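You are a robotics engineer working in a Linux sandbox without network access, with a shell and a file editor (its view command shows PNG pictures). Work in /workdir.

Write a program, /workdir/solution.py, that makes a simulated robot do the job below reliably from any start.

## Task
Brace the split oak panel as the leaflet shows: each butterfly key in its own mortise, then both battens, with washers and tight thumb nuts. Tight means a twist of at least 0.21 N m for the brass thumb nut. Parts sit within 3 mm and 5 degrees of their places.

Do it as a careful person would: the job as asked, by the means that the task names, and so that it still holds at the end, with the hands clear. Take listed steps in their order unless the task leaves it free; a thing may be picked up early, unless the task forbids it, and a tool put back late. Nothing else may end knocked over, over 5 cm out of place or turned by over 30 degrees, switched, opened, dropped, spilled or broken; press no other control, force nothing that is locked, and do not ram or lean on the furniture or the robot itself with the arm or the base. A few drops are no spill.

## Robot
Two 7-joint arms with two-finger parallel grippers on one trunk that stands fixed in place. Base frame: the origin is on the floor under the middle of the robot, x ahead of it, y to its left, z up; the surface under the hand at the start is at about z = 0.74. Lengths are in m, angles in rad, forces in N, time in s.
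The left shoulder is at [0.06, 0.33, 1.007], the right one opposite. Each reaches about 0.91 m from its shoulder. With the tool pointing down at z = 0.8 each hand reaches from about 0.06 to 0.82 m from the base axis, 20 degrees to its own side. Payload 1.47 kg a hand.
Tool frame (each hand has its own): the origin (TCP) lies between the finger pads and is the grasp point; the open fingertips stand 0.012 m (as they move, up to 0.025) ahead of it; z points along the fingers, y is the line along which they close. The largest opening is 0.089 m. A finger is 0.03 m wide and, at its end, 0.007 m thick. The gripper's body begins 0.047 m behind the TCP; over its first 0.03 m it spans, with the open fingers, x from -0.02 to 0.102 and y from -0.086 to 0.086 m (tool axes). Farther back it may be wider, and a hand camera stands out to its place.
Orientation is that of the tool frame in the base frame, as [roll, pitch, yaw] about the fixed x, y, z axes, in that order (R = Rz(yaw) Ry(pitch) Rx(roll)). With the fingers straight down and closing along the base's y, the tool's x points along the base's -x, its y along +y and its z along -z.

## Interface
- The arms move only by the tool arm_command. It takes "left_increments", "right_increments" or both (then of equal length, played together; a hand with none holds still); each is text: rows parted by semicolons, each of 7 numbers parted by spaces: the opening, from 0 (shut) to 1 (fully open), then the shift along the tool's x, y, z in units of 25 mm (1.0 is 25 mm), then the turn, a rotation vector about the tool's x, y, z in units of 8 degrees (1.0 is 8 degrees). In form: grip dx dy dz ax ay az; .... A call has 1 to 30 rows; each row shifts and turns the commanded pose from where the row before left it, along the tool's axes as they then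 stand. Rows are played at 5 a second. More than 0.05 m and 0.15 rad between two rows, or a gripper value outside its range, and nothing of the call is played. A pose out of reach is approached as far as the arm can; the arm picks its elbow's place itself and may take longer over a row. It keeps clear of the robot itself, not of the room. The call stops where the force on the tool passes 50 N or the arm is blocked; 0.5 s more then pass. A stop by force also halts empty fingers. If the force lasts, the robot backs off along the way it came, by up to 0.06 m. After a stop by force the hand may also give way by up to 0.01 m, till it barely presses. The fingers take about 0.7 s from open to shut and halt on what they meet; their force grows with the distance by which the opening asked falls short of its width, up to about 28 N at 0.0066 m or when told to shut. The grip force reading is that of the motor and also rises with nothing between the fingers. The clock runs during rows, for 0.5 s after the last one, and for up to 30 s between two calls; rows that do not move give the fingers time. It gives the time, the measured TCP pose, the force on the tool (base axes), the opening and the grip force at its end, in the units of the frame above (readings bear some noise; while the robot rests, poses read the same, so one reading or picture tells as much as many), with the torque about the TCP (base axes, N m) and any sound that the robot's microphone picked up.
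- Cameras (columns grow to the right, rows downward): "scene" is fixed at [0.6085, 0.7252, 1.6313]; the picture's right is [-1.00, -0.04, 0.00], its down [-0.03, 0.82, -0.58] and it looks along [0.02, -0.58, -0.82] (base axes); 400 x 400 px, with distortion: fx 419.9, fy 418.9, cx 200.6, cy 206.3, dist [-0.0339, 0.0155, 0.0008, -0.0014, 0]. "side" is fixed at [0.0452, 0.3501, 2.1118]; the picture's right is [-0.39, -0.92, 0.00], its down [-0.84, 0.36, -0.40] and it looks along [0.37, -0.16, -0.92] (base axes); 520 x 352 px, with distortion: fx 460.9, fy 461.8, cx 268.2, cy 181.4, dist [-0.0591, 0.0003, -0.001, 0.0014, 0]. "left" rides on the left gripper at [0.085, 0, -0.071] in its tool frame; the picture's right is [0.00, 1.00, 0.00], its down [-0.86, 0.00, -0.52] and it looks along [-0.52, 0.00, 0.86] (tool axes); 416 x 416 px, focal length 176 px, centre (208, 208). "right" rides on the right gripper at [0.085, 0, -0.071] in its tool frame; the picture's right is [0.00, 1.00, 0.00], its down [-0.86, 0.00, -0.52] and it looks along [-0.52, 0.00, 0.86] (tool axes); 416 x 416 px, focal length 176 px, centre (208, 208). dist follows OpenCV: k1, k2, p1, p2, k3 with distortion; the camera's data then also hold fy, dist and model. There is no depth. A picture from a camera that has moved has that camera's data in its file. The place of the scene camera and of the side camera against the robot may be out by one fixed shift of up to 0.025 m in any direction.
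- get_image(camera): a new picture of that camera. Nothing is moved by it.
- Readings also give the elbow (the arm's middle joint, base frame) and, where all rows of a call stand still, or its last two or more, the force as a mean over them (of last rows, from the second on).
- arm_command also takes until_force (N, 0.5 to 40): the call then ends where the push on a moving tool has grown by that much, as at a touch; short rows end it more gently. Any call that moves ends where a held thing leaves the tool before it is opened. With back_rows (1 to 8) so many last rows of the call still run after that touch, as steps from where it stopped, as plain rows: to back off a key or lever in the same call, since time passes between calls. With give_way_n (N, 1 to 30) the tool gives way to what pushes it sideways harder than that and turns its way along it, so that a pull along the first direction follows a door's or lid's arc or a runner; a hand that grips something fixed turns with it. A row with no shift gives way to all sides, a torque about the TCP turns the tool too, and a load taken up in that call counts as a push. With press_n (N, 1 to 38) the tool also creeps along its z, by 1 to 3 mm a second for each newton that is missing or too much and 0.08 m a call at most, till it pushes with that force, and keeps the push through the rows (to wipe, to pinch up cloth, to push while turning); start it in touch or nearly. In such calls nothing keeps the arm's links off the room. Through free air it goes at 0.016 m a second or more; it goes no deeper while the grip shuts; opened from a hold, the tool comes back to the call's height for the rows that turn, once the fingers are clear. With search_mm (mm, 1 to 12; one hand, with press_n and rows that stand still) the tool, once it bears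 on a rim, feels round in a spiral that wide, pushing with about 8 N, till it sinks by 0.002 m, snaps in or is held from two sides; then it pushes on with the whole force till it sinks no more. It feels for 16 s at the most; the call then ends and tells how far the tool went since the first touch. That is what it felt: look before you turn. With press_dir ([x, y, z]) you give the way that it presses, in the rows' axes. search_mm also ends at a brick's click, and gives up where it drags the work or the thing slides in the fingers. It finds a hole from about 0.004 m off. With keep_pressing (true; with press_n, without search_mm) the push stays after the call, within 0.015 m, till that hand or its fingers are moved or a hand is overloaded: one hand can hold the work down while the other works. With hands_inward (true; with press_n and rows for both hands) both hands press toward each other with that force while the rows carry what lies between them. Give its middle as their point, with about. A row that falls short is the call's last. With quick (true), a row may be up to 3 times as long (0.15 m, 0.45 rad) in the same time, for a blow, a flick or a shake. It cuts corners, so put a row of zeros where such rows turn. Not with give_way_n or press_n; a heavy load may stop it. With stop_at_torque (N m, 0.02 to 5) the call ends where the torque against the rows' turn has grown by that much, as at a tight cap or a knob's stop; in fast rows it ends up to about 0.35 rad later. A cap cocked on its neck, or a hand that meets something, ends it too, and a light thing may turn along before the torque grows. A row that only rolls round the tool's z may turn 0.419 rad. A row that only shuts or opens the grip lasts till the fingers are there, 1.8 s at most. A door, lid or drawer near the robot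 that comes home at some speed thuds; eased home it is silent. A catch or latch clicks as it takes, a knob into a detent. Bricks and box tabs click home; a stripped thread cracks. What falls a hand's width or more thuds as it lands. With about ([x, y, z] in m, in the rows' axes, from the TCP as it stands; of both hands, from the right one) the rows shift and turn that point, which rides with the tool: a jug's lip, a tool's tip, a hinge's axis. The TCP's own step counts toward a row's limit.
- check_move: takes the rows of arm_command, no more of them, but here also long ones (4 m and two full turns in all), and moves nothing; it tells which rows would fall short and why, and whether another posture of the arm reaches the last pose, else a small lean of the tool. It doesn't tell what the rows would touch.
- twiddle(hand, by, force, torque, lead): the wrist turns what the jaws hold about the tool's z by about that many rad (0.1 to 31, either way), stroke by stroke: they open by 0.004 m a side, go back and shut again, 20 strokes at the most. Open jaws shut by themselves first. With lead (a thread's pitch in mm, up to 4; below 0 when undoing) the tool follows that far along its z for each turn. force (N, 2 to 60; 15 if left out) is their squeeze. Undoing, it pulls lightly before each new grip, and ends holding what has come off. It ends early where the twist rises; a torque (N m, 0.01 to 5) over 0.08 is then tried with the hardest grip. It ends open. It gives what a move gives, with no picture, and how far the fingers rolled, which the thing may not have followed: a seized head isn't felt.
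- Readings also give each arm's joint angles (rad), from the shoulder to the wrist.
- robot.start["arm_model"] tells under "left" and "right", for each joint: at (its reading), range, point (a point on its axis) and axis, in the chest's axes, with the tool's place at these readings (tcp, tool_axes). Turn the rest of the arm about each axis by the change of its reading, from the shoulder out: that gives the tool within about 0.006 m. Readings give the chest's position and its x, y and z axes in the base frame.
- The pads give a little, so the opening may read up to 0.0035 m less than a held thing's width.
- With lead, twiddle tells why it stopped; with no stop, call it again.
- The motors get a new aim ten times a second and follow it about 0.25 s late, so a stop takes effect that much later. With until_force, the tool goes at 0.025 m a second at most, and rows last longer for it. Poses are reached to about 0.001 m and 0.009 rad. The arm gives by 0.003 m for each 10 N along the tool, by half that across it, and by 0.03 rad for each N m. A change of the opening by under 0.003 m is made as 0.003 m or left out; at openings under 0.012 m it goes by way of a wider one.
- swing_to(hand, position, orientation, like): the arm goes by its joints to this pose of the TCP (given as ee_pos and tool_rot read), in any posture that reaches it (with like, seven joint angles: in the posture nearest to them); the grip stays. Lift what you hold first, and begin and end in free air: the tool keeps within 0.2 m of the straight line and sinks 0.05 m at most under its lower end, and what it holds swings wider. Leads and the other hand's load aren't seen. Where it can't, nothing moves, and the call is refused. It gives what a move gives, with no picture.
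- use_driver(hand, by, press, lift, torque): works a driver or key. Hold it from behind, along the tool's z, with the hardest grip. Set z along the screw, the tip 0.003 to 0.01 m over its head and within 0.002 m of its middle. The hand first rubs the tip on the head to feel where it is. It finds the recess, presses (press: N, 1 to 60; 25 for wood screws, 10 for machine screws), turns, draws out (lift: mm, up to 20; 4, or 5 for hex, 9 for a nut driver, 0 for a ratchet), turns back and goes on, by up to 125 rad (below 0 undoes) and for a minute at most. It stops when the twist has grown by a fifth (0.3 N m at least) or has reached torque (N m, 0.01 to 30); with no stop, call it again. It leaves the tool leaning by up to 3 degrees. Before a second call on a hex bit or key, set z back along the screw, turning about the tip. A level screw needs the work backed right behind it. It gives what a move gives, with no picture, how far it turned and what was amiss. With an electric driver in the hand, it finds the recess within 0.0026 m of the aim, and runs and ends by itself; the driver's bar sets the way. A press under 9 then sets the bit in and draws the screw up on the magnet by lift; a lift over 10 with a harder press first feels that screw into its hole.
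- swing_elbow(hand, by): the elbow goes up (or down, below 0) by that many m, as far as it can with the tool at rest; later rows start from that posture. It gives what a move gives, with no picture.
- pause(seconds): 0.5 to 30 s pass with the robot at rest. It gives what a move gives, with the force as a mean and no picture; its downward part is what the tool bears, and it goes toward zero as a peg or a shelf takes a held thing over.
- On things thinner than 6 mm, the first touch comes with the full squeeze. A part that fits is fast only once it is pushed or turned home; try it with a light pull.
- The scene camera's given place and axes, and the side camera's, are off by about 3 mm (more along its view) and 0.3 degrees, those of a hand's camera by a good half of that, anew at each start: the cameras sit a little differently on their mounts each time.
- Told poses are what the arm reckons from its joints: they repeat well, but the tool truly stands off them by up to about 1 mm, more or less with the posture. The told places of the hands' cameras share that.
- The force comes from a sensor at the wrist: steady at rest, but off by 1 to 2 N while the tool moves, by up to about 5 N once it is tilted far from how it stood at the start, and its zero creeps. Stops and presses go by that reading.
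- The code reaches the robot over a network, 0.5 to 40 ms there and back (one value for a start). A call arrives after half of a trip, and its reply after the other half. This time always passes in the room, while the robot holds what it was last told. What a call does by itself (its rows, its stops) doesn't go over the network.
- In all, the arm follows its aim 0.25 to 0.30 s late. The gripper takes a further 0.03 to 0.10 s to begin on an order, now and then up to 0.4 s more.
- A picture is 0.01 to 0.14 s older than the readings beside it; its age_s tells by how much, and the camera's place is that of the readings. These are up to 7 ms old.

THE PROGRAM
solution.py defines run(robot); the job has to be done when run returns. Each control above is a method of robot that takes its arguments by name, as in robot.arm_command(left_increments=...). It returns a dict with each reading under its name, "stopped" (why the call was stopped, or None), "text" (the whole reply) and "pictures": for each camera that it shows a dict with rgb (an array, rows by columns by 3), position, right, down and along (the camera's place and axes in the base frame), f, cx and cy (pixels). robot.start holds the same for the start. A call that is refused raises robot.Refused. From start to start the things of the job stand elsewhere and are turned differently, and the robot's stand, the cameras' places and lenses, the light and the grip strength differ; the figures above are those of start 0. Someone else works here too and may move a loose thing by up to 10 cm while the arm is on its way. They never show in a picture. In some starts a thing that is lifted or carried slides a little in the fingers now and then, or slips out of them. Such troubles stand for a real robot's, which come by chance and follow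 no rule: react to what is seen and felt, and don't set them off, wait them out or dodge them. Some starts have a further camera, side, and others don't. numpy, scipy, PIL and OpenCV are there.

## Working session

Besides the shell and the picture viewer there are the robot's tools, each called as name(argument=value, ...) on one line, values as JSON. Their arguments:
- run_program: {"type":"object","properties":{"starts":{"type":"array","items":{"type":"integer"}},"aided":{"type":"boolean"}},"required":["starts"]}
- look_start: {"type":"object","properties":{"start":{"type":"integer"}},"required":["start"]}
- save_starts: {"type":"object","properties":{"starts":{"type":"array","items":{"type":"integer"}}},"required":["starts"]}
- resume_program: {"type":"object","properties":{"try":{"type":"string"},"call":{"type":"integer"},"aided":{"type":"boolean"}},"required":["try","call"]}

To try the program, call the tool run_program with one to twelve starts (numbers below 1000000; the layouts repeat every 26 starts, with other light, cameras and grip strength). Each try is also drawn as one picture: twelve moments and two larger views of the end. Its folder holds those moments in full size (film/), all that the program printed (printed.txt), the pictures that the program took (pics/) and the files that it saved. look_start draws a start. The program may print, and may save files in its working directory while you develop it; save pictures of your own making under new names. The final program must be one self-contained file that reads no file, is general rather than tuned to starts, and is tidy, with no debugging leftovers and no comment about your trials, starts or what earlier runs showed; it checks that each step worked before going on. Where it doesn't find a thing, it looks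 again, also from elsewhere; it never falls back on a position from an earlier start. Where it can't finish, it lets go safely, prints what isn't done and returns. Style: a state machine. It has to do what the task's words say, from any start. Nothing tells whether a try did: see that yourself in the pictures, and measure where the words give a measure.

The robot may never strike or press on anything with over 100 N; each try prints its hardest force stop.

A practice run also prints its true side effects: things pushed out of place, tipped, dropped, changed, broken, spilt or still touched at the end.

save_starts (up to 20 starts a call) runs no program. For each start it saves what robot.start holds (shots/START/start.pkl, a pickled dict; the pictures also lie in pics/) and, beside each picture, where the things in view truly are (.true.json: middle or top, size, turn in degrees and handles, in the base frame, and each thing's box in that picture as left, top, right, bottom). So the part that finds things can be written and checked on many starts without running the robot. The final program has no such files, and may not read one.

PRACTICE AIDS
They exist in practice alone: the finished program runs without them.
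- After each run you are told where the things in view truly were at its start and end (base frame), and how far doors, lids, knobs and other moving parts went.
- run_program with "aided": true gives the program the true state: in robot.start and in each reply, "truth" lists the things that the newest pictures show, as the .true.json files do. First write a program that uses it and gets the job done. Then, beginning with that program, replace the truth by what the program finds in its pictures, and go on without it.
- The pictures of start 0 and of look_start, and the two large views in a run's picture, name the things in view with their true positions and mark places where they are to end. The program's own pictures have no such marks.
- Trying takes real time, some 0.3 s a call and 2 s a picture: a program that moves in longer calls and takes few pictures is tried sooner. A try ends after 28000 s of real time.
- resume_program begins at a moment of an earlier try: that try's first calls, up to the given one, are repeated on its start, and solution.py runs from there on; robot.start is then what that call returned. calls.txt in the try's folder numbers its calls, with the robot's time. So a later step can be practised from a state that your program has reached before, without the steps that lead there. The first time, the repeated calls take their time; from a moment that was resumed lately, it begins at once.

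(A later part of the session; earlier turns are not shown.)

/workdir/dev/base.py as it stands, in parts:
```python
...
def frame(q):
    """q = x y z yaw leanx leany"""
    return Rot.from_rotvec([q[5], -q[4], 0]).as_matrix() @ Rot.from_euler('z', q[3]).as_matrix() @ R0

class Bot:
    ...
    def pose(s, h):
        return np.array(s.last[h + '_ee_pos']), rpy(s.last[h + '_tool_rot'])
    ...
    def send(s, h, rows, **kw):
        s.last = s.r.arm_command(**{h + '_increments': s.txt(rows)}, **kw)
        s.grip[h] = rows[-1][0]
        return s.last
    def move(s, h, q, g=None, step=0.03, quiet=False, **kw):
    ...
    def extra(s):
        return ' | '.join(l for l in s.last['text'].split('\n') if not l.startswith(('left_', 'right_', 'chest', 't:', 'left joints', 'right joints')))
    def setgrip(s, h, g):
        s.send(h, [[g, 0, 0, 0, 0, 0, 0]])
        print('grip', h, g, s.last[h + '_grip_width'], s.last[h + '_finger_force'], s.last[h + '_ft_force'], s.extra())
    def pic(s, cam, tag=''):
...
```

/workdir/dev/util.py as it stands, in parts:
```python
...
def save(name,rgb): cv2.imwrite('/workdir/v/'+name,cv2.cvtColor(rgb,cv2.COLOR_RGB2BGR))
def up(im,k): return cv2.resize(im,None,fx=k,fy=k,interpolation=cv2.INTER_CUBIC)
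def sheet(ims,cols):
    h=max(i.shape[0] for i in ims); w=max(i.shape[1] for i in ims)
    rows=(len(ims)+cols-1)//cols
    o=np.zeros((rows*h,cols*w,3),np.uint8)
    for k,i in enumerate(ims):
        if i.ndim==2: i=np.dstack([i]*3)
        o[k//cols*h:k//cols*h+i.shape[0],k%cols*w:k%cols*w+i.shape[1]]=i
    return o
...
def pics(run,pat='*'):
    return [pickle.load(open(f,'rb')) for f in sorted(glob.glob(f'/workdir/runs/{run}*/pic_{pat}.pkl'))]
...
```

run_program(starts=[0], aided=true)

```text
start 0: the program ran to its end; ended at 97 s after 68 calls; force stops 0; side effects: none; picture: runs/004_start0/film.png
truly, at the start (base frame, m): small butterfly key middle [0.676, -0.12, 0.751], turned 33.0 degrees; large butterfly key middle [0.588, 0.475, 0.751], turned 107.0 degrees; medium butterfly key middle [0.717, 0.44, 0.751], turned -26.0 degrees; extra large butterfly key middle [0.366, -0.072, 0.751], turned -153.0 degrees; pale batten middle [0.453, 0.373, 0.749], turned 107.0 degrees; pale batten middle [0.439, 0.124, 0.749], turned -165.0 degrees; thick white washer middle [0.809, 0.463, 0.744], turned -173.0 degrees; thick white washer middle [0.764, 0.165, 0.744], turned -23.0 degrees; thick white washer middle [0.615, -0.175, 0.744], turned 152.0 degrees; thick white washer middle [0.446, -0.086, 0.744], turned -118.0 degrees; brass thumb nut middle [0.661, 0.475, 0.748], turned -14.0 degrees; brass thumb nut middle [0.63, 0.406, 0.748], turned -35.0 degrees; brass thumb nut middle [0.548, -0.091, 0.748], turned -169.0 degrees; brass thumb nut middle [0.748, -0.2, 0.748], turned -20.0 degrees; gilt capital middle [0.434, -0.288, 0.748], turned -90.0 degrees; split oak panel middle [0.614, 0.125, 0.776], turned -90.0 degrees
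truly, at the end (base frame, m): small butterfly key middle [0.676, -0.12, 0.751], turned 33.0 degrees; large butterfly key middle [0.588, 0.475, 0.751], turned 107.0 degrees; medium butterfly key middle [0.717, 0.44, 0.751], turned -26.0 degrees; extra large butterfly key middle [0.366, -0.072, 0.751], turned -153.0 degrees; pale batten middle [0.453, 0.373, 0.749], turned 107.0 degrees; pale batten middle [0.439, 0.124, 0.749], turned -165.0 degrees; thick white washer middle [0.809, 0.463, 0.744], turned -173.0 degrees; thick white washer middle [0.764, 0.165, 0.744], turned -23.0 degrees; thick white washer middle [0.615, -0.175, 0.744], turned 152.0 degrees; thick white washer middle [0.446, -0.086, 0.744], turned -118.0 degrees; brass thumb nut middle [0.661, 0.475, 0.748], turned -14.0 degrees; brass thumb nut middle [0.63, 0.406, 0.748], turned -35.0 degrees; brass thumb nut middle [0.548, -0.091, 0.748], turned -169.0 degrees; brass thumb nut middle [0.748, -0.2, 0.748], turned -20.0 degrees; split oak panel middle [0.614, 0.125, 0.776], turned -90.0 degrees; gilt capital middle [0.494, -0.288, 0.748], turned -90.0 degrees
 [0.614 0.125 0.95  0.    0.    0.   ] -> [-11.9 -19.8   3. ] rot [ 0. -0. -1.] F [-0.1, 0.3, 0.3] w 0.0889 t 39.6 right hand out of reach, approached as far as the arm can: row 19 (row 19: the arm is stretched; short by 0.023 m and 0.0 rad)
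move right [0.614 0.125 0.86  0.    0.    0.   ] -> [-11.  -20.5   4.1] rot [ 0. -0. -1.] F [0.0, 0.5, 0.2] w 0.0889 t 41.6 
move right [ 0.614  0.125  0.86  -1.57   0.     0.   ] -> [-11.  -20.3   3. ] rot [2. 2. 1.] F [-0.3, -0.1, 0.2] w 0.0889 t 44.7 
move right [ 0.614  0.125  0.86  -3.14   0.     0.   ] -> [-11.1 -20.1   3.4] rot [ 2. -2. -2.] F [0.0, 0.0, 0.0] w 0.0889 t 47.9 
move right [ 0.614  0.125  0.86  -4.71   0.     0.   ] -> [-11.5 -19.8   3.5] rot [-2. -4.  3.] F [0.1, 0.4, 0.2] w 0.0889 t 51.0 
move right [ 0.614  0.125  0.83  -4.71   0.     0.   ] -> [-11.3 -20.4   3.4] rot [-2. -4.  4.] F [0.0, 0.1, 0.4] w 0.0889 t 52.0 
move right [ 0.614  0.125  0.83  -3.14   0.     0.   ] -> [-11.3 -20.7   3.1] rot [ 2. -2.  1.] F [0.3, 0.0, 0.3] w 0.0889 t 55.3 
move right [ 0.614  0.125  0.83  -1.57   0.     0.   ] -> [-10.9 -20.2   4.3] rot [2. 1. 1.] F [-0.2, 0.0, 0.0] w 0.0889 t 58.4 
move right [0.614 0.125 0.83  0.    0.    0.   ] -> [-11.2 -19.9   3.4] rot [ 2. -2.  2.] F [-0.1, -0.1, 0.0] w 0.0889 t 61.6 
move right [0.614 0.125 0.92  0.    0.4   0.   ] -> [-11.5 -19.7   2.6] rot [-1. -0.  1.] F [0.9, -0.1, 0.4] w 0.0889 t 63.7 
move right [ 0.564  0.125  0.92   0.    -0.4    0.   ] -> [  0.7 -20.8   3.3] rot [   1. -211.   -6.] F [-0.3, 0.5, 0.4] w 0.0889 t 65.7 right hand out of reach, approached as far as the arm can: row 6 (row 6: the arm is stretched; short by 0.005 m and 0.087 rad)
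move right [0.614 0.125 1.    0.    0.    0.   ] -> [-18.  -20.5  11.4] rot [   5. -211.   -1.] F [0.7, 0.1, 0.3] w 0.0889 t 67.2 
move right [ 0.4 -0.4  1.   0.   0.   0. ] -> [-13.9 -20.2 -34.5] rot [   5. -211.   -1.] F [0.5, 0.2, -0.1] w 0.0889 t 71.8 
move left [0.5  0.06 0.9  0.   0.   0.  ] -> [-0.1 -1.2  0.5] rot [-1.  2.  1.] F [0.1, 0.0, 0.5] w 0.0889 t 75.7 
move right [ 0.5  -0.25  0.95 -4.71  0.    0.  ] -> [ -4.5 -20.  -14.4] rot [   4. -208.   -2.] F [0.3, 0.5, 0.1] w 0.0889 t 84.2 
move right [ 0.5  -0.1   0.95 -4.71  0.    0.8 ] -> [ -4.6 -19.4 -13.8] rot [  -2. -211.    2.] F [0.5, 1.4, 0.0] w 0.0889 t 86.3 
grip left 0.35 0.0308 0.0 [0.3, 0.1, 0.5] 
move left [0.5  0.06 0.9  4.71 0.   0.  ] -> [ 0.5 -0.2  0.7] rot [-0. -4. -6.] F [0.0, 0.1, 0.4] w 0.0308 t 96.0 
grip left 1 0.0886 0.1 [-0.1, 0.1, 0.4]
```

```bash
cd /workdir; head -18 runs/004_start0/printed.txt | cut -c1-700; cd dev; python3 -c "
from util import *
P=pics('004')
save('a.png',sheet([up(p['rgb'],1.2) for p in P[:11]],4))
save('b.png',sheet([up(p['rgb'],1.6) for p in P[22:28]],3))
"
```

```text
{'stopped': None, 'text': 'left hand would fall short: row 3 (row 3: joint 7 at its end (1 is at the shoulder); short by 0.127 m and 0.0 rad; no clear posture reaches the last pose from here)', 'left hand would fall short': 'row 3 (row 3: joint 7 at its end (1 is at the shoulder); short by 0.127 m and 0.0 rad; no clear posture reaches the last pose from here)'}
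{'stopped': None, 'text': 'every row is in reach', 'every row is in reach': ''}
{'stopped': None, 'text': 'left hand would fall short: row 3 (row 3: joint 7 at its end (1 is at the shoulder); short by 0.092 m and 0.401 rad; another posture of the arm reaches the last pose)', 'left hand would fall short': 'row 3 (row 3: joint 7 at its end (1 is at the shoulder); short by 0.092 m and 0.401 rad; another posture of the arm reaches the last pose)'}
{'stopped': None, 'text': 'every row is in reach', 'every row is in reach': ''}
move right [ 0.35 -0.35  1.05  0.    0.    0.  ] -> [-0.6 -0.8  0.2] rot [2. 0. 2.] F [0.2, 0.3, 0.6] w 0.0889 t 2.2 
move left [0.614 0.125 0.95  0.    0.    0.   ] -> [ 0.1 -1.2  0. ] rot [ 1.  2. -1.] F [0.5, -0.1, 0.9] w 0.0889 t 4.5 
move left [0.614 0.125 0.86  0.    0.    0.   ] -> [ 0.1 -1.  -0.2] rot [1. 0. 2.] F [0.5, -0.1, 0.4] w 0.0889 t 5.7 
move left [0.614 0.125 0.86  1.57  0.    0.   ] -> [-0.8 -1.1 -0.2] rot [-4. -2.  3.] F [0.1, -0.3, 0.5] w 0.0889 t 8.9 
move left [0.614 0.125 0.86  3.14  0.    0.   ] -> [-0.3 -1.   0.5] rot [-4. -2.  2.] F [0.5, -0.1, 0.1] w 0.0889 t 12.0 
move left [0.614 0.125 0.86  4.71  0.    0.   ] -> [-0.1 -0.9  0.2] rot [-1. -4. -1.] F [-0.1, -0.2, 0.1] w 0.0889 t 15.2 
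move left [0.614 0.125 0.83  4.71  0.    0.   ] -> [ 0.1 -0.3  0. ] rot [-2. -4. -4.] F [0.2, -0.2, 0.2] w 0.0889 t 16.1 
move left [0.614 0.125 0.83  3.14  0.    0.   ] -> [-0.5 -1.1  0.1] rot [-1.  4. -3.] F [0.3, -0.4, 0.2] w 0.0889 t 19.3 
move left [0.614 0.125 0.83  1.57  0.    0.   ] -> [-0.8 -0.3 -0.1] rot [ 3. -2.  1.] F [-0.1, -0.3, 0.4] w 0.0889 t 22.5 
move left [0.614 0.125 0.83  0.    0.    0.   ] -> [-0.7 -1.3  0.1] rot [-1. -4. -4.] F [-0.3, -0.5, 0.5] w 0.0889 t 25.6 
move left [0.614 0.125 0.92  0.    0.4   0.   ] -> [-0.9 -0.7 -0.6] rot [-1.  0. -6.] F [0.5, -1.2, -1.3] w 0.0889 t 27.0 
move left [ 0.564  0.125  0.92   0.    -0.4    0.   ] -> [-0.2 -0.2 -0.6] rot [-3.  1. -4.] F [-0.6, 0.4, 1.8] w 0.0889 t 29.7 
move left [0.614 0.125 1.    0.    0.    0.   ] -> [ 0.  -0.1 -0.3] rot [-1.  4.  1.] F [0.0, -0.2, 0.2] w 0.0889 t 31.2 
move left [0.4 0.4 1.  0.  0.  0. ] -> [ 0.6 -0.1 -1.6] rot [-2.  2. -2.] F [0.0, -0.3, 0.3] w 0.0889 t 34.3 
```

View /workdir/v/a.png

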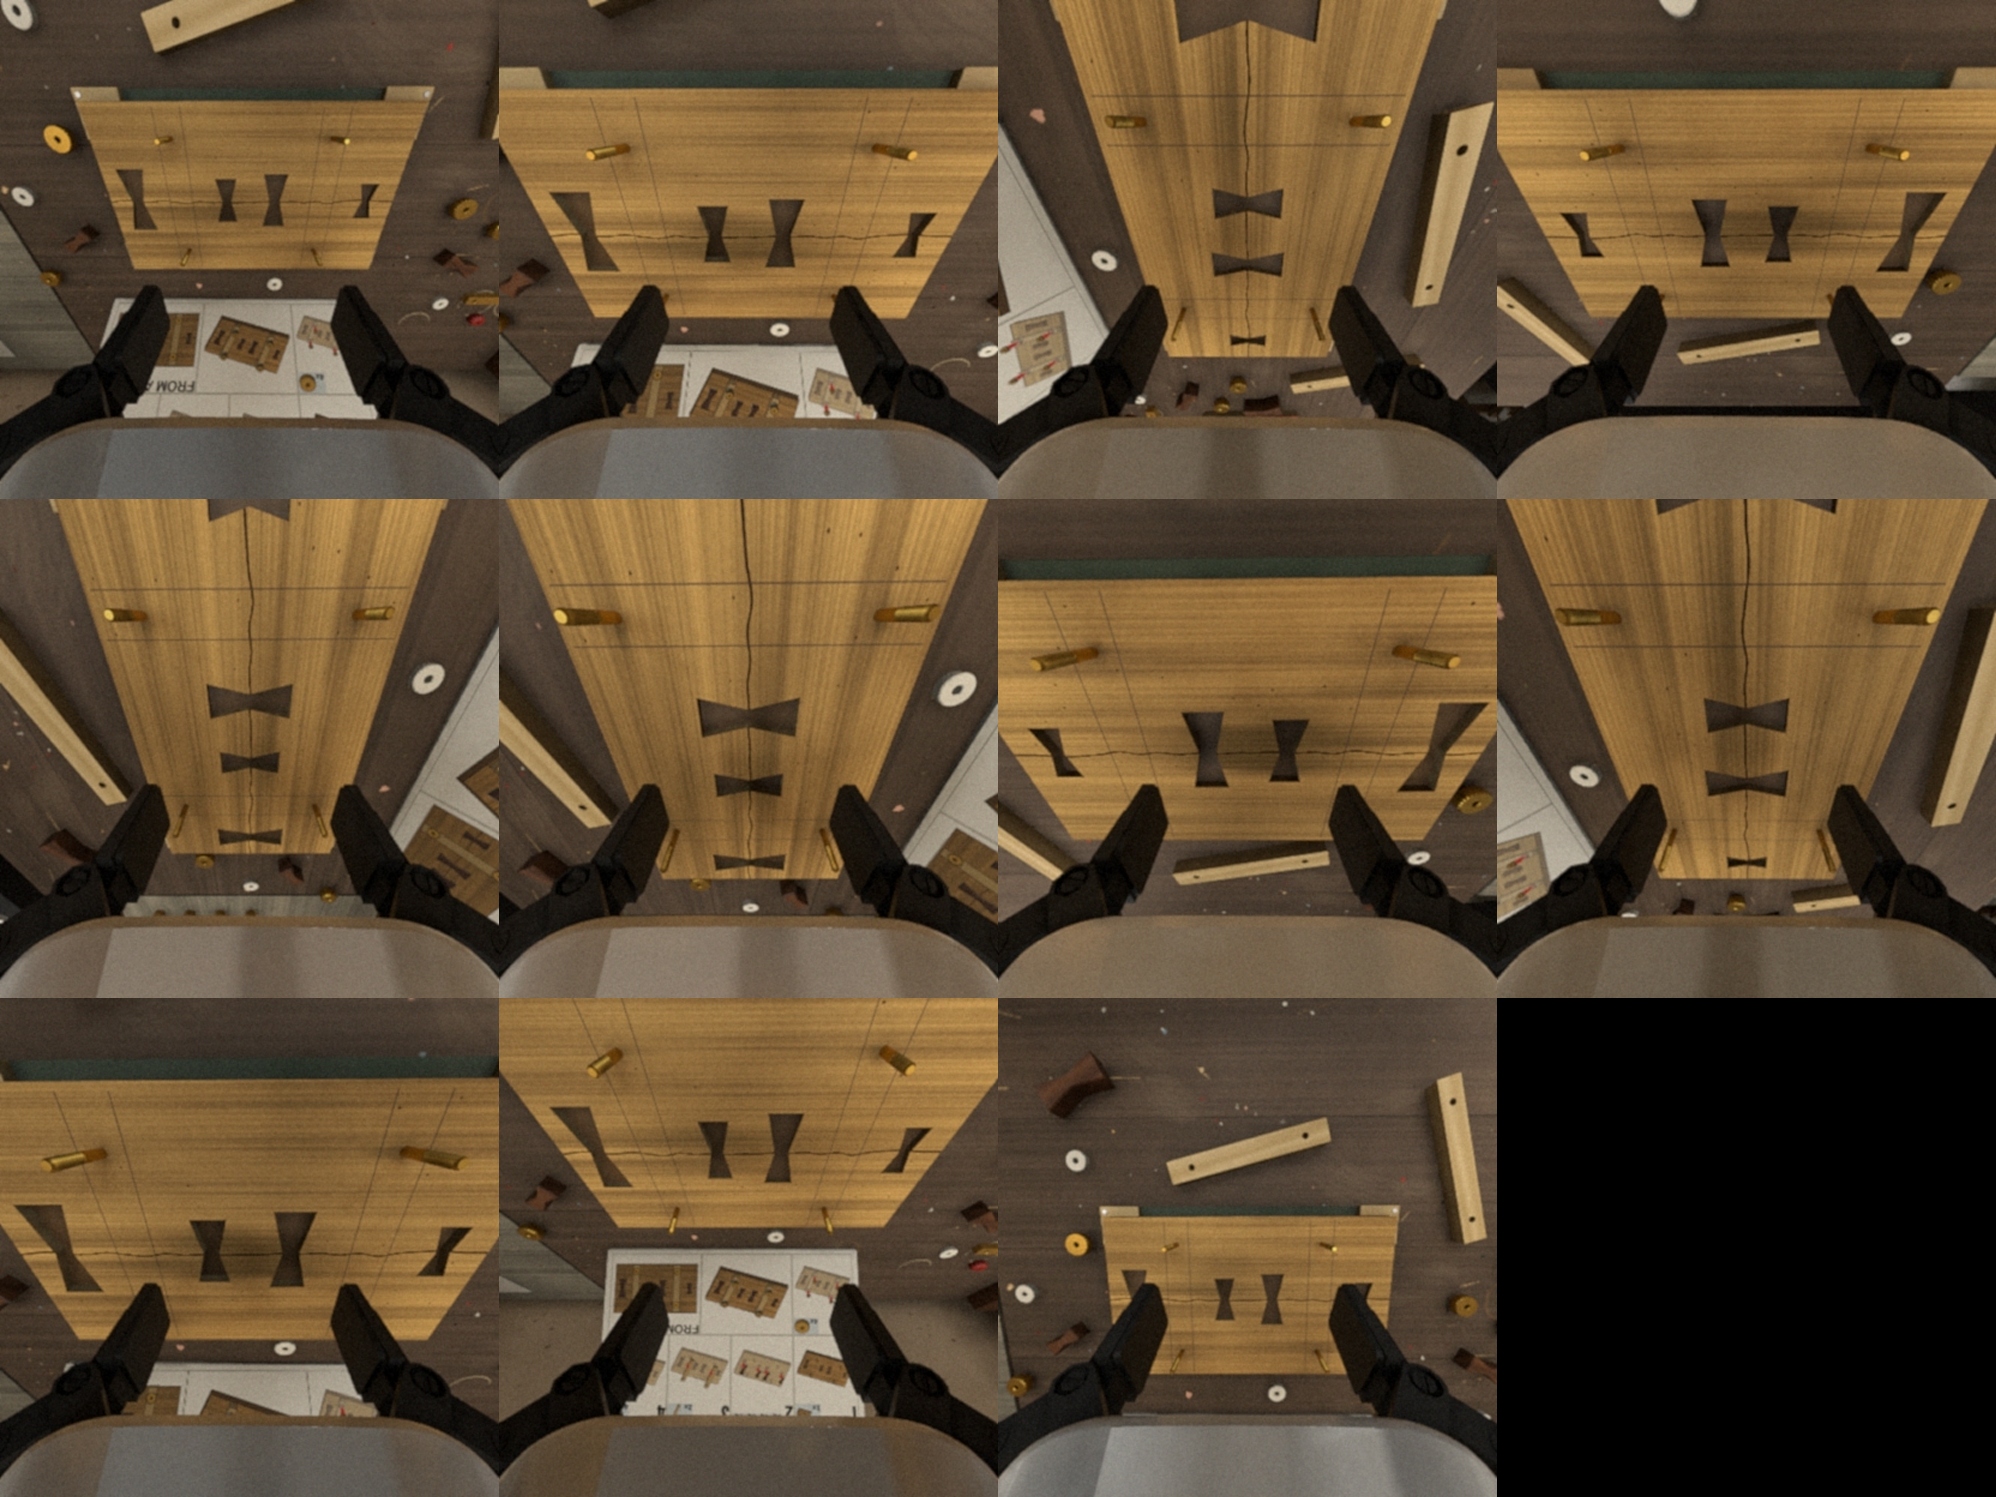

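View /workdir/v/b.png

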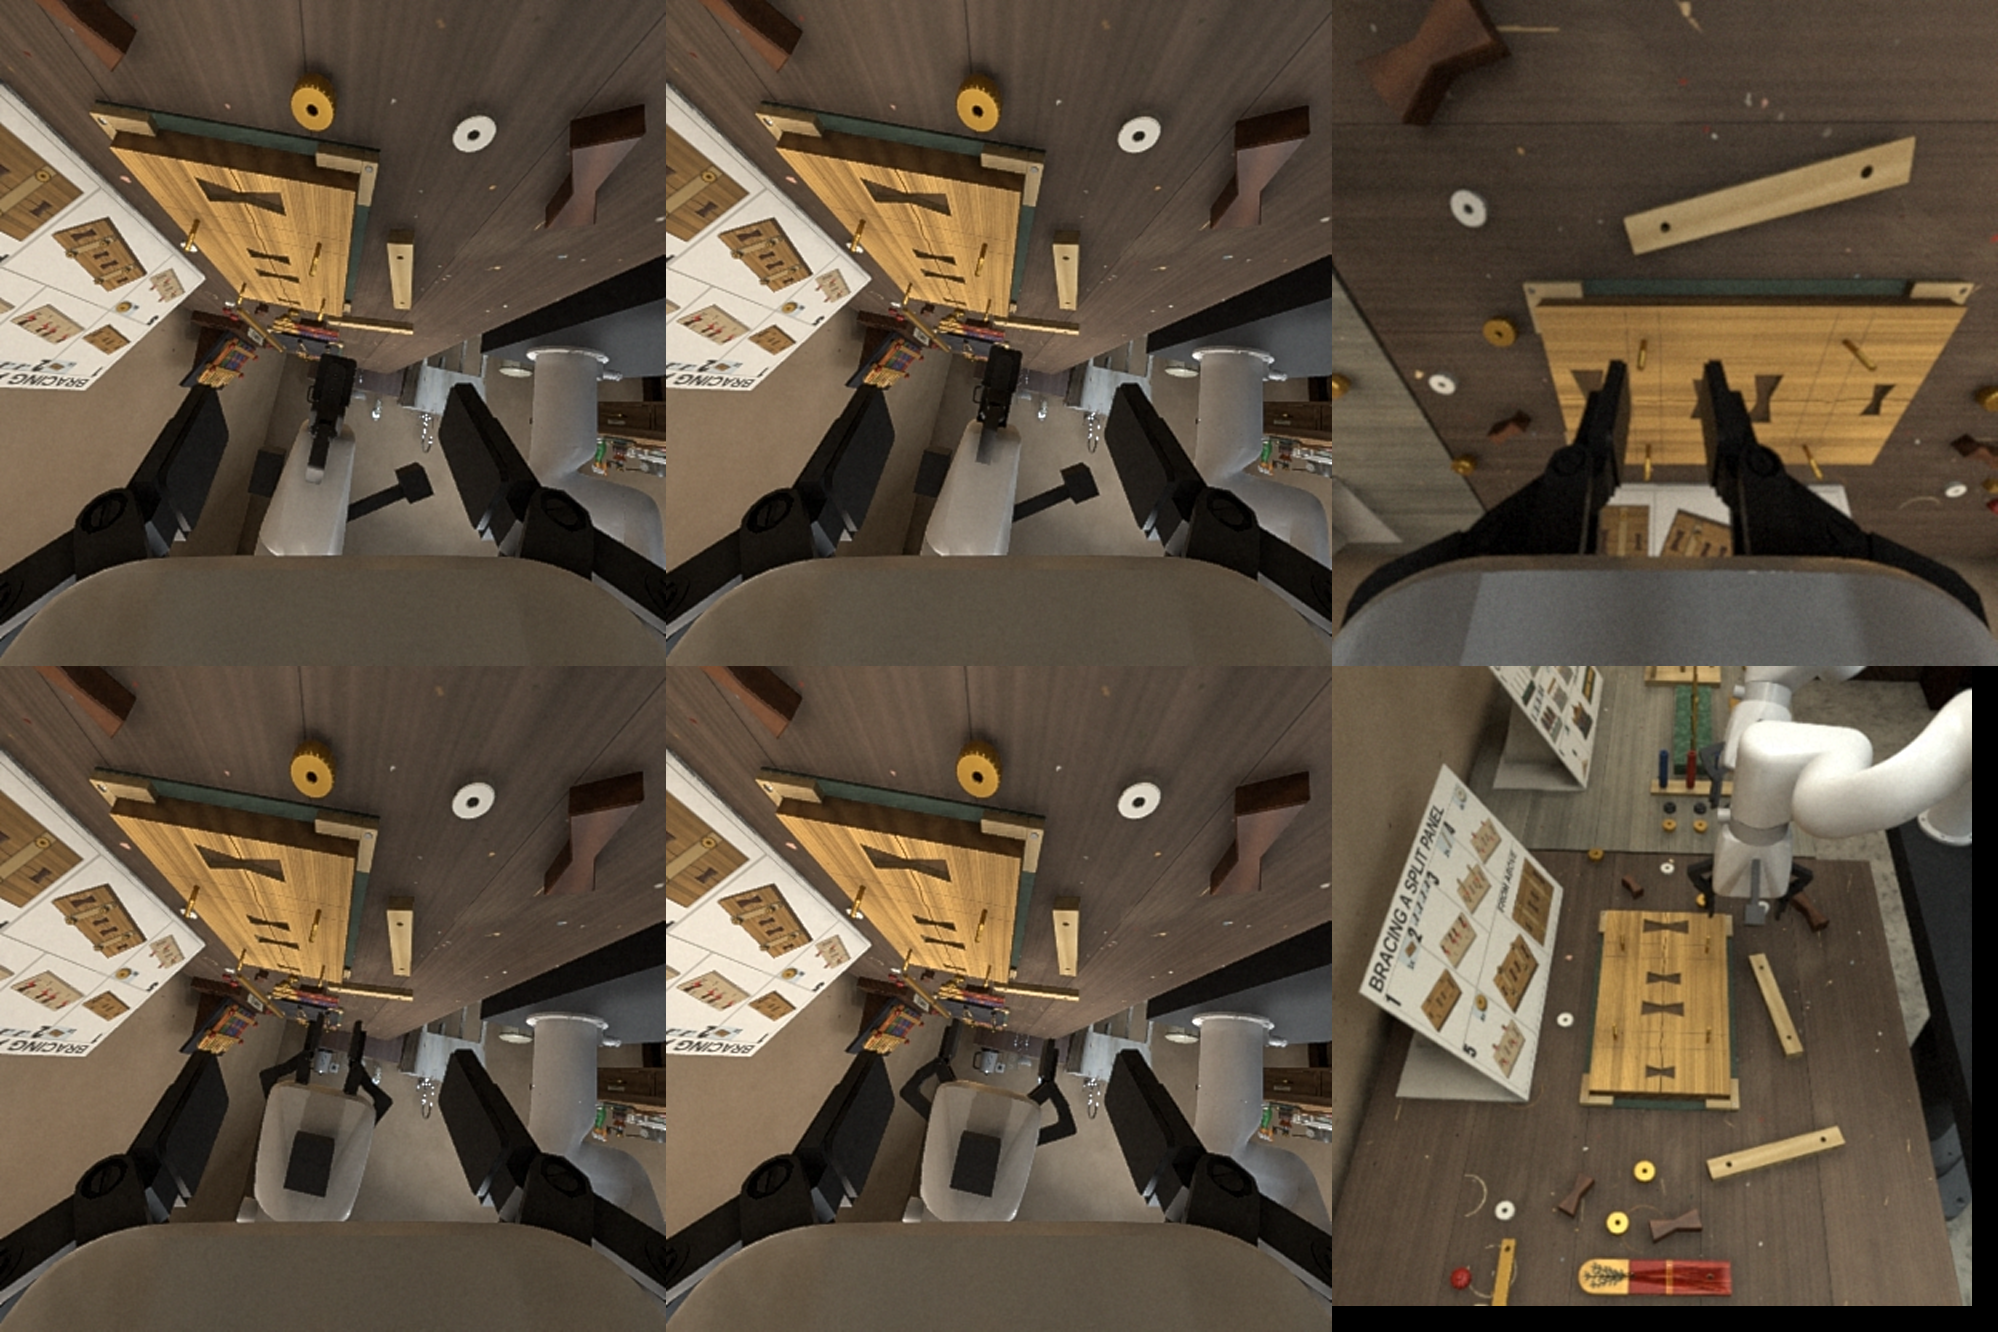

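```bash
cd /workdir/dev; cat > ba.py <<'E'
from util import *
from scipy.spatial.transform import Rotation as Rot
from scipy.optimize import least_squares
from scipy.ndimage import map_coordinates
import sys
def cam(p):
    return p['position'].copy(), np.stack([p['right'],p['down'],p['along']],1)
def corr(c,R,d):
    return c+R@d[:3], R@Rot.from_rotvec(d[3:6]).as_matrix()
def pj(c,R,X,f=175.5):
    d=(X-c)@R
    return 207.5+f*d[...,:2]/d[...,2:]
def bow(L,W,w): return np.array([[-L,-W],[0,-w],[L,-W],[L,W],[0,w],[-L,W]])/2
def samples(g):
    P=[];T=[]
    for k in range(4):
        y,L,W,w=g[4*k:4*k+4]; V=bow(L,W,w)+[g[18+k],y]
        for i in range(6):
            a,b=V[i],V[(i+1)%6]; s=np.linspace(.15,.85,8)[:,None]
            P.append(a+(b-a)*s); T.append(np.tile((b-a)/np.linalg.norm(b-a),(8,1)))
    V=np.array([[-1,-1],[1,-1],[1,1],[-1,1]])*g[16:18]/2
    for i in range(4):
        b,a=V[i],V[(i+1)%4]; s=np.linspace(.22,.78,24)[:,None]
        P.append(a+(b-a)*s); T.append(np.tile((b-a)/np.linalg.norm(b-a),(24,1)))
    return np.concatenate(P),np.concatenate(T)
def world(P,pose):
    c,s=np.cos(pose[3]),np.sin(pose[3])
    return np.c_[P@np.array([[c,s],[-s,c]])+pose[:2],np.full(len(P),pose[2])]
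def mask(uv):
    u,v=np.abs(uv[:,0]-207.5),uv[:,1]
    return (u<203)&(v>4)&(v<340)&~((v>232)&(u>60)&(u<95+(v-232)*1.2))
def measure(im,uv,n,reach):
    s=np.arange(-reach-2,reach+2.01,.25); t=np.stack([-n[:,1],n[:,0]],1)
    prof=0
    for o in(-1,0,1):
        q=uv[:,None]+s[None,:,None]*n[:,None]+o*t[:,None]
        prof=prof+map_coordinates(im,[q[...,1],q[...,0]],order=3,prefilter=False,mode='nearest')/3
    g=prof[:,8:]-prof[:,:-8]; s=s[4:-4]
    i=np.clip(g.argmax(1),1,len(s)-2); r=np.arange(len(i))
    a,b,c=g[r,i-1],g[r,i],g[r,i+1]
    return s[i]+.25*np.clip((a-c)/(2*(a-2*b+c)-1e-9),-1,1), b
def fit(P,pose0,free_geom=True):
    g0=np.array([-.138,.076,.031,.014,-.03,.054,.025,.011,.029,.065,.028,.012,.14,.043,.022,.01,.2,.34,0,0,0,0])
    x=np.r_[g0,pose0,np.zeros(6),0,np.zeros(6*len(P))]
    def model(x,i):
        c,R=corr(*corr(*cam(P[i]),x[26:32]),x[33+6*i:39+6*i]); S,T=samples(x[:22])
        return c,R,world(S,x[22:26]),world(S+T*1e-4,x[22:26])
    for reach in (5,3,2):
        obs=[]
        for i,p in enumerate(P):
            c,R,X,X2=model(x,i); uv=pj(c,R,X); t=pj(c,R,X2)-uv; t/=np.linalg.norm(t,axis=1)[:,None]
            n=np.stack([-t[:,1],t[:,0]],1)
            im=p['rgb'].astype(np.float32); im=im[...,0]+im[...,1]-im[...,2]
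            ok=mask(uv)&(((X-c)@R)[:,2]>.02)
            o,st=measure(im,uv,n,reach); ok&=st>25
            obs.append((ok,uv+n*o[:,None],n))
        def res(x):
            r=[]
            for i,(ok,q,n) in enumerate(obs):
                c,R,X,_=model(x,i); r.append((((pj(c,R,X)-q)*n).sum(1)+x[32])[ok]/.2)
            e=x[33:].reshape(-1,6)
            return np.concatenate(r+[(e[:,:3]/.0004).ravel(),(e[:,3:]/.001).ravel(),[(x[17]-.34)/1e-5,(x[16]-.2)/1e-5]])
        s=least_squares(res,x,loss='soft_l1',x_scale=1e-3); x=s.x
        print(reach,len(s.fun),np.median(np.abs(s.fun))*.2)
    np.set_printoptions(precision=2,suppress=True,linewidth=150)
    print(x[:16].reshape(4,4)*1e3,x[16:22]*1e3,'\npose',x[22:26]*1e3,'cam',x[26:32]*1e3,'bias',x[32]); print(x[33:].reshape(-1,6)*1e3)
    return x
if __name__=='__main__':
    P=pics('004'); fit(P[:11],[.614,.125,.77,0]); fit(P[11:22],[.614,.125,.77,0])
E
time python3 ba.py
```

```text
5 2745 0.07827289090325262
3 2742 0.07647297516710004
2 2741 0.07650926468085661
[[-137.99   75.82   31.9    13.93]
 [ -29.98   53.95   25.4    11.66]
 [  27.96   65.04   28.61   12.8 ]
 [ 138.01   43.11   21.97   10.12]] [200.   340.    -0.     0.05   0.15   0.12] 
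pose [614.05 124.84 768.85   0.75] cam [ 0.16 -0.37  3.14 -4.09 -3.53 -2.16] bias -0.41540918979204644
[[-0.15  0.09  0.22  1.24  0.72  0.42]
 [ 0.17 -0.18  0.03 -1.16  0.34  0.02]
 [-0.07 -0.01  0.02 -0.56 -0.79  1.36]
 [-0.11  0.09  0.14  0.1  -0.57 -0.21]
 [ 0.15 -0.02 -0.15  1.69 -0.02 -1.8 ]
 [ 0.04 -0.07 -0.27  1.67 -0.12 -0.94]
 [ 0.27  0.08 -0.1  -0.39 -0.54  0.7 ]
 [ 0.03  0.02  0.15 -0.45 -0.41  0.74]
 [-0.33 -0.16 -0.07 -1.33  0.08  0.15]
 [ 0.26  0.13 -0.06  1.71  1.57 -0.74]
 [-0.28  0.02  0.08 -0.84  0.3  -0.18]]
5 2856 0.05640805272628771
3 2848 0.05645751682558964
2 2848 0.056455563806950694
[[-137.99   75.86   31.83   13.77]
 [ -30.06   53.96   25.29   11.62]
 [  27.91   64.94   28.58   12.68]
 [ 137.96   43.08   21.93   10.17]] [200.   340.    -0.    -0.02   0.11   0.11] 
pose [614.13 126.01 770.36  -1.81] cam [ 0.12 -0.83  0.21  0.43 -1.24  4.39] bias -0.2222211737122009
[[-0.18 -0.38  0.   -0.89  1.26  0.02]
 [-0.11  0.27  0.07  0.46  0.71  0.18]
 [ 0.19 -0.01  0.19  1.46 -0.39 -0.38]
 [-0.04  0.1  -0.15  0.64 -1.84 -0.93]
 [-0.06  0.02  0.13 -0.75 -0.57  0.43]
 [ 0.02  0.01  0.46 -0.9  -0.32  0.19]
 [ 0.    0.23 -0.15  0.89 -1.4  -0.39]
 [ 0.28  0.   -0.29  1.54  0.02 -0.4 ]
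 [-0.02  0.08  0.05 -0.08  0.43  0.41]
 [ 0.08 -0.09 -0.11 -1.71  0.25  0.32]
 [-0.1  -0.35 -0.1  -0.45  1.52  0.32]]
real	0m48.177s
user	0m57.487s
sys	0m0.189s
```

```bash
cd /workdir; cat > dev/e3.py <<'E'
def tip(w):
    s=(w/2-0.0085)/0.055
    return 0.0254-0.055*(1-math.sqrt(1-s*s))
def settle(b,h,q,n=4):
    q=np.array(list(q)+[0]*(6-len(q)),float)
    b.move(h,q)
    for i in range(n):
        p,Q=b.pose(h); e=q[:3]-p
        ey=Rot.from_matrix(frame(q)@Q.T).as_rotvec()
        print('   err',np.round(e*1e3,2),np.round(ey*1e3,1))
        if np.linalg.norm(e[:2])<0.00025: break
        c=b.q[h].copy(); c[:3]+=0.7*e; c[3]+=0.7*ey[2]
        b.move(h,c,quiet=True)
def show(b,name):
    for t in b.truth:
        if name in t['name']: print('   TRUTH',t['name'],t['centre'],t['yaw'],t['tilt'])
def pick(b,h,x,y,yaw,w,ztip,tag):
    z=ztip+tip(w)
    b.move(h,[x,y,0.88,yaw],g=min(1,(w+0.018)/0.089)); b.pic(h,tag+'far')
    b.move(h,[x,y,z+0.03,yaw]); b.pic(h,tag+'near')
    settle(b,h,[x,y,z,yaw]); b.pic(h,tag+'at')
    b.setgrip(h,0); b.pic(h,tag+'shut')
    b.move(h,[x,y,0.87,yaw]); b.pic(h,tag+'held')
    return z-0.74
def still(b,h,n,**kw):
    b.send(h,[[b.grip[h],0,0,0,0,0,0]]*n,**kw); p,_=b.pose(h); b.q[h][:3]=p
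    print('still',kw,p,b.last[h+'_ft_force'],b.last[h+'_wrist_torque'],b.last['t'],b.extra())
def run(robot):
    b = Bot(robot); h='left'; r=math.radians
    b.move('right', [0.35, -0.35, 1.05])
    dz=pick(b,h,0.588,0.475,r(107),0.064,0.754,'key')
    x,y=0.614,0.153
    b.move(h,[x,y,0.87,r(90)]); settle(b,h,[x,y,0.773+dz,r(90)]); b.pic(h,'keyover')
    q=b.q[h].copy(); q[2]-=0.02; b.move(h,q,step=0.002,until_force=4); b.pic(h,'keytouch'); show(b,'large b')
    still(b,h,3,press_n=12,search_mm=3); b.pic(h,'keyin'); show(b,'large b')
    b.setgrip(h,0.9); q=b.q[h].copy(); q[2]=0.87; b.move(h,q); b.pic(h,'keydone'); show(b,'large b')
    dz=pick(b,h,0.453,0.373,r(17),0.026,0.746,'bat')
    x,y=0.614,0.211
    b.move(h,[x,y,0.87,r(0)]); settle(b,h,[x,y,0.811+dz,0]); b.pic(h,'batover')
    q=b.q[h].copy(); q[2]-=0.045; b.move(h,q,step=0.003,until_force=4); b.pic(h,'battouch'); show(b,'batten')
    still(b,h,3,press_n=10,search_mm=3); b.pic(h,'batin'); show(b,'batten')
    b.setgrip(h,0.45); q=b.q[h].copy(); q[2]=0.87; b.move(h,q); b.pic(h,'batdone'); show(b,'batten')
    dz=pick(b,h,0.446,-0.086,r(0),0.024,0.7415,'was')
    x,y=0.546,0.211
    b.move(h,[x,y,0.87,r(90)]); settle(b,h,[x,y,0.811+dz,r(90)]); b.pic(h,'wasover')
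    q=b.q[h].copy(); q[2]-=0.028; b.move(h,q,step=0.002,until_force=4); b.pic(h,'wastouch'); show(b,'washer')
    still(b,h,3,press_n=6,search_mm=3); b.pic(h,'wasin'); show(b,'washer')
    b.setgrip(h,0.45); q=b.q[h].copy(); q[2]=0.87; b.move(h,q); b.pic(h,'wasdone'); show(b,'washer')
    dz=pick(b,h,0.63,0.406,r(90),0.028,0.744,'nut')
    b.move(h,[x,y,0.87,r(270)]); settle(b,h,[x,y,0.811+dz,r(270)]); b.pic(h,'nutover')
    q=b.q[h].copy(); q[2]-=0.02; b.move(h,q,step=0.002,until_force=4); b.pic(h,'nuttouch'); show(b,'nut')
    print('dz',dz)
E
cat dev/base.py dev/e3.py > solution.py
```

```text
(no output)
```

run_program(starts=[0], aided=true)

```text
start 0: the program ran to its end; ended at 116 s after 107 calls; force stops 0; side effects: cr nut1 is still touched; picture: runs/005_start0/film.png
truly, at the start (base frame, m): small butterfly key middle [0.676, -0.12, 0.751], turned 33.0 degrees; large butterfly key middle [0.588, 0.475, 0.751], turned 107.0 degrees; medium butterfly key middle [0.717, 0.44, 0.751], turned -26.0 degrees; extra large butterfly key middle [0.366, -0.072, 0.751], turned -153.0 degrees; pale batten middle [0.453, 0.373, 0.749], turned 107.0 degrees; pale batten middle [0.439, 0.124, 0.749], turned -165.0 degrees; thick white washer middle [0.809, 0.463, 0.744], turned -173.0 degrees; thick white washer middle [0.764, 0.165, 0.744], turned -23.0 degrees; thick white washer middle [0.615, -0.175, 0.744], turned 152.0 degrees; thick white washer middle [0.446, -0.086, 0.744], turned -118.0 degrees; brass thumb nut middle [0.661, 0.475, 0.748], turned -14.0 degrees; brass thumb nut middle [0.63, 0.406, 0.748], turned -35.0 degrees; brass thumb nut middle [0.548, -0.091, 0.748], turned -169.0 degrees; brass thumb nut middle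 [0.748, -0.2, 0.748], turned -20.0 degrees; gilt capital middle [0.434, -0.288, 0.748], turned -90.0 degrees; split oak panel middle [0.614, 0.125, 0.776], turned -90.0 degrees
truly, at the end (base frame, m): small butterfly key middle [0.676, -0.12, 0.751], turned 33.0 degrees; large butterfly key middle [0.614, 0.153, 0.772], turned 90.0 degrees; medium butterfly key middle [0.717, 0.44, 0.751], turned -26.0 degrees; extra large butterfly key middle [0.366, -0.072, 0.751], turned -153.0 degrees; pale batten middle [0.613, 0.21, 0.779], turned 90.0 degrees; pale batten middle [0.439, 0.124, 0.749], turned -165.0 degrees; thick white washer middle [0.809, 0.463, 0.744], turned -173.0 degrees; thick white washer middle [0.764, 0.165, 0.744], turned -23.0 degrees; thick white washer middle [0.615, -0.175, 0.744], turned 152.0 degrees; thick white washer middle [0.544, 0.21, 0.792], turned -28.0 degrees; brass thumb nut middle [0.661, 0.475, 0.748], turned -14.0 degrees; brass thumb nut middle [0.546, 0.212, 0.816], turned 145.0 degrees; brass thumb nut middle [0.548, -0.091, 0.748], turned -169.0 degrees; brass thumb nut middle [0.748, -0.2, 0.748], turned -20.0 degrees; split oak panel middle [0.614, 0.125, 0.776], turned -90.0 degrees; red column middle [0.464, -0.41, 0.79], turned -90.0 degrees
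touch: [-0.0022, -0.0007, -0.0001] | stopped in row 3 (left hand): it sank and bears again, or is held from two sides; the commanded pose is now the measured one
   TRUTH thick white washer [0.809, 0.463, 0.744] -173.0 0
   TRUTH thick white washer [0.764, 0.165, 0.744] -23.0 0
   TRUTH thick white washer [0.615, -0.175, 0.744] 152.0 0
   TRUTH thick white washer [0.544, 0.21, 0.792] -28.0 0
grip left 0.45 0.0395 0.1 [0.3, 0.1, 0.6] 
move left [0.5443 0.2099 0.87   1.5831 0.     0.    ] -> [-0.4 -0.3  0.2] rot [ 7.  4. -9.] F [0.1, 0.1, 0.0] w 0.0395 t 96.7 
   TRUTH thick white washer [0.809, 0.463, 0.744] -173.0 0
   TRUTH thick white washer [0.764, 0.165, 0.744] -23.0 0
   TRUTH thick white washer [0.615, -0.175, 0.744] 152.0 0
   TRUTH thick white washer [0.544, 0.21, 0.792] -28.0 0
move left [0.63   0.406  0.88   1.5708 0.     0.    ] -> [ 2.3 -2.1  0.8] rot [ 5.  6. -7.] F [0.3, -0.6, 0.1] w 0.0458 t 98.8 
move left [0.63   0.406  0.7991 1.5708 0.     0.    ] -> [ 2.5 -0.8  0.5] rot [ 7.  6. -5.] F [0.6, -0.1, 0.3] w 0.0458 t 100.0 
move left [0.63   0.406  0.7691 1.5708 0.     0.    ] -> [ 1.5 -0.5  1.2] rot [ 7.  4. -5.] F [0.2, -0.2, 0.5] w 0.0458 t 101.0 
   err [-1.5   0.5  -1.18] [-7.  -3.6  5.2]
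   err [-0.6   0.6   0.62] [-7.  -5.6  5.2]
   err [-0.6  -0.5  -0.48] [-7.  -5.6  5.2]
   err [0.1  0.6  0.52] [-7.  -4.6 -3.8]
grip left 0 0.028 28.3 [-0.2, -0.4, 0.3] 
move left [0.63   0.406  0.87   1.5708 0.     0.    ] -> [ 1.8 -1.   0.4] rot [  7.   4. -12.] F [0.2, -0.1, -0.4] w 0.028 t 106.5 
move left [0.546  0.211  0.87   4.7124 0.     0.    ] -> [ 0.7  0.1 -0.5] rot [  5.   6. -14.] F [0.1, -0.3, -0.1] w 0.028 t 112.0 
move left [0.546  0.211  0.8401 4.7124 0.     0.    ] -> [ 0.4  0.4 -0.7] rot [ 7.  4. -7.] F [0.0, -0.2, -0.4] w 0.028 t 112.8 
   err [-0.4  -0.4   0.72] [-7.  -3.6  6.8]
   err [-0.2   1.    0.12] [-7.  -3.6  6.8]
   err [-0.3  -0.2   0.02] [-7.  -3.6 -1.2]
   err [-0.2  -0.1   0.12] [-7.  -3.6 -1.2]
move left [0.5454 0.2113 0.8207 4.721  0.     0.    ] -> [ 0.3 -0.3 17.1] rot [ 7.  4. -7.] F [0.1, -0.1, 0.4] w 0.028 t 116.4 stopped in row 4 (left hand): the force on the tool changed by as much as was asked; the commanded pose now lies on the row's line, as far along as the tool got
   TRUTH brass thumb nut [0.661, 0.475, 0.748] -14.0 0
   TRUTH brass thumb nut [0.546, 0.212, 0.816] 145.0 1
   TRUTH brass thumb nut [0.548, -0.091, 0.748] -169.0 0
   TRUTH brass thumb nut [0.748, -0.2, 0.748] -20.0 0
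dz 0.02912430904086405
```

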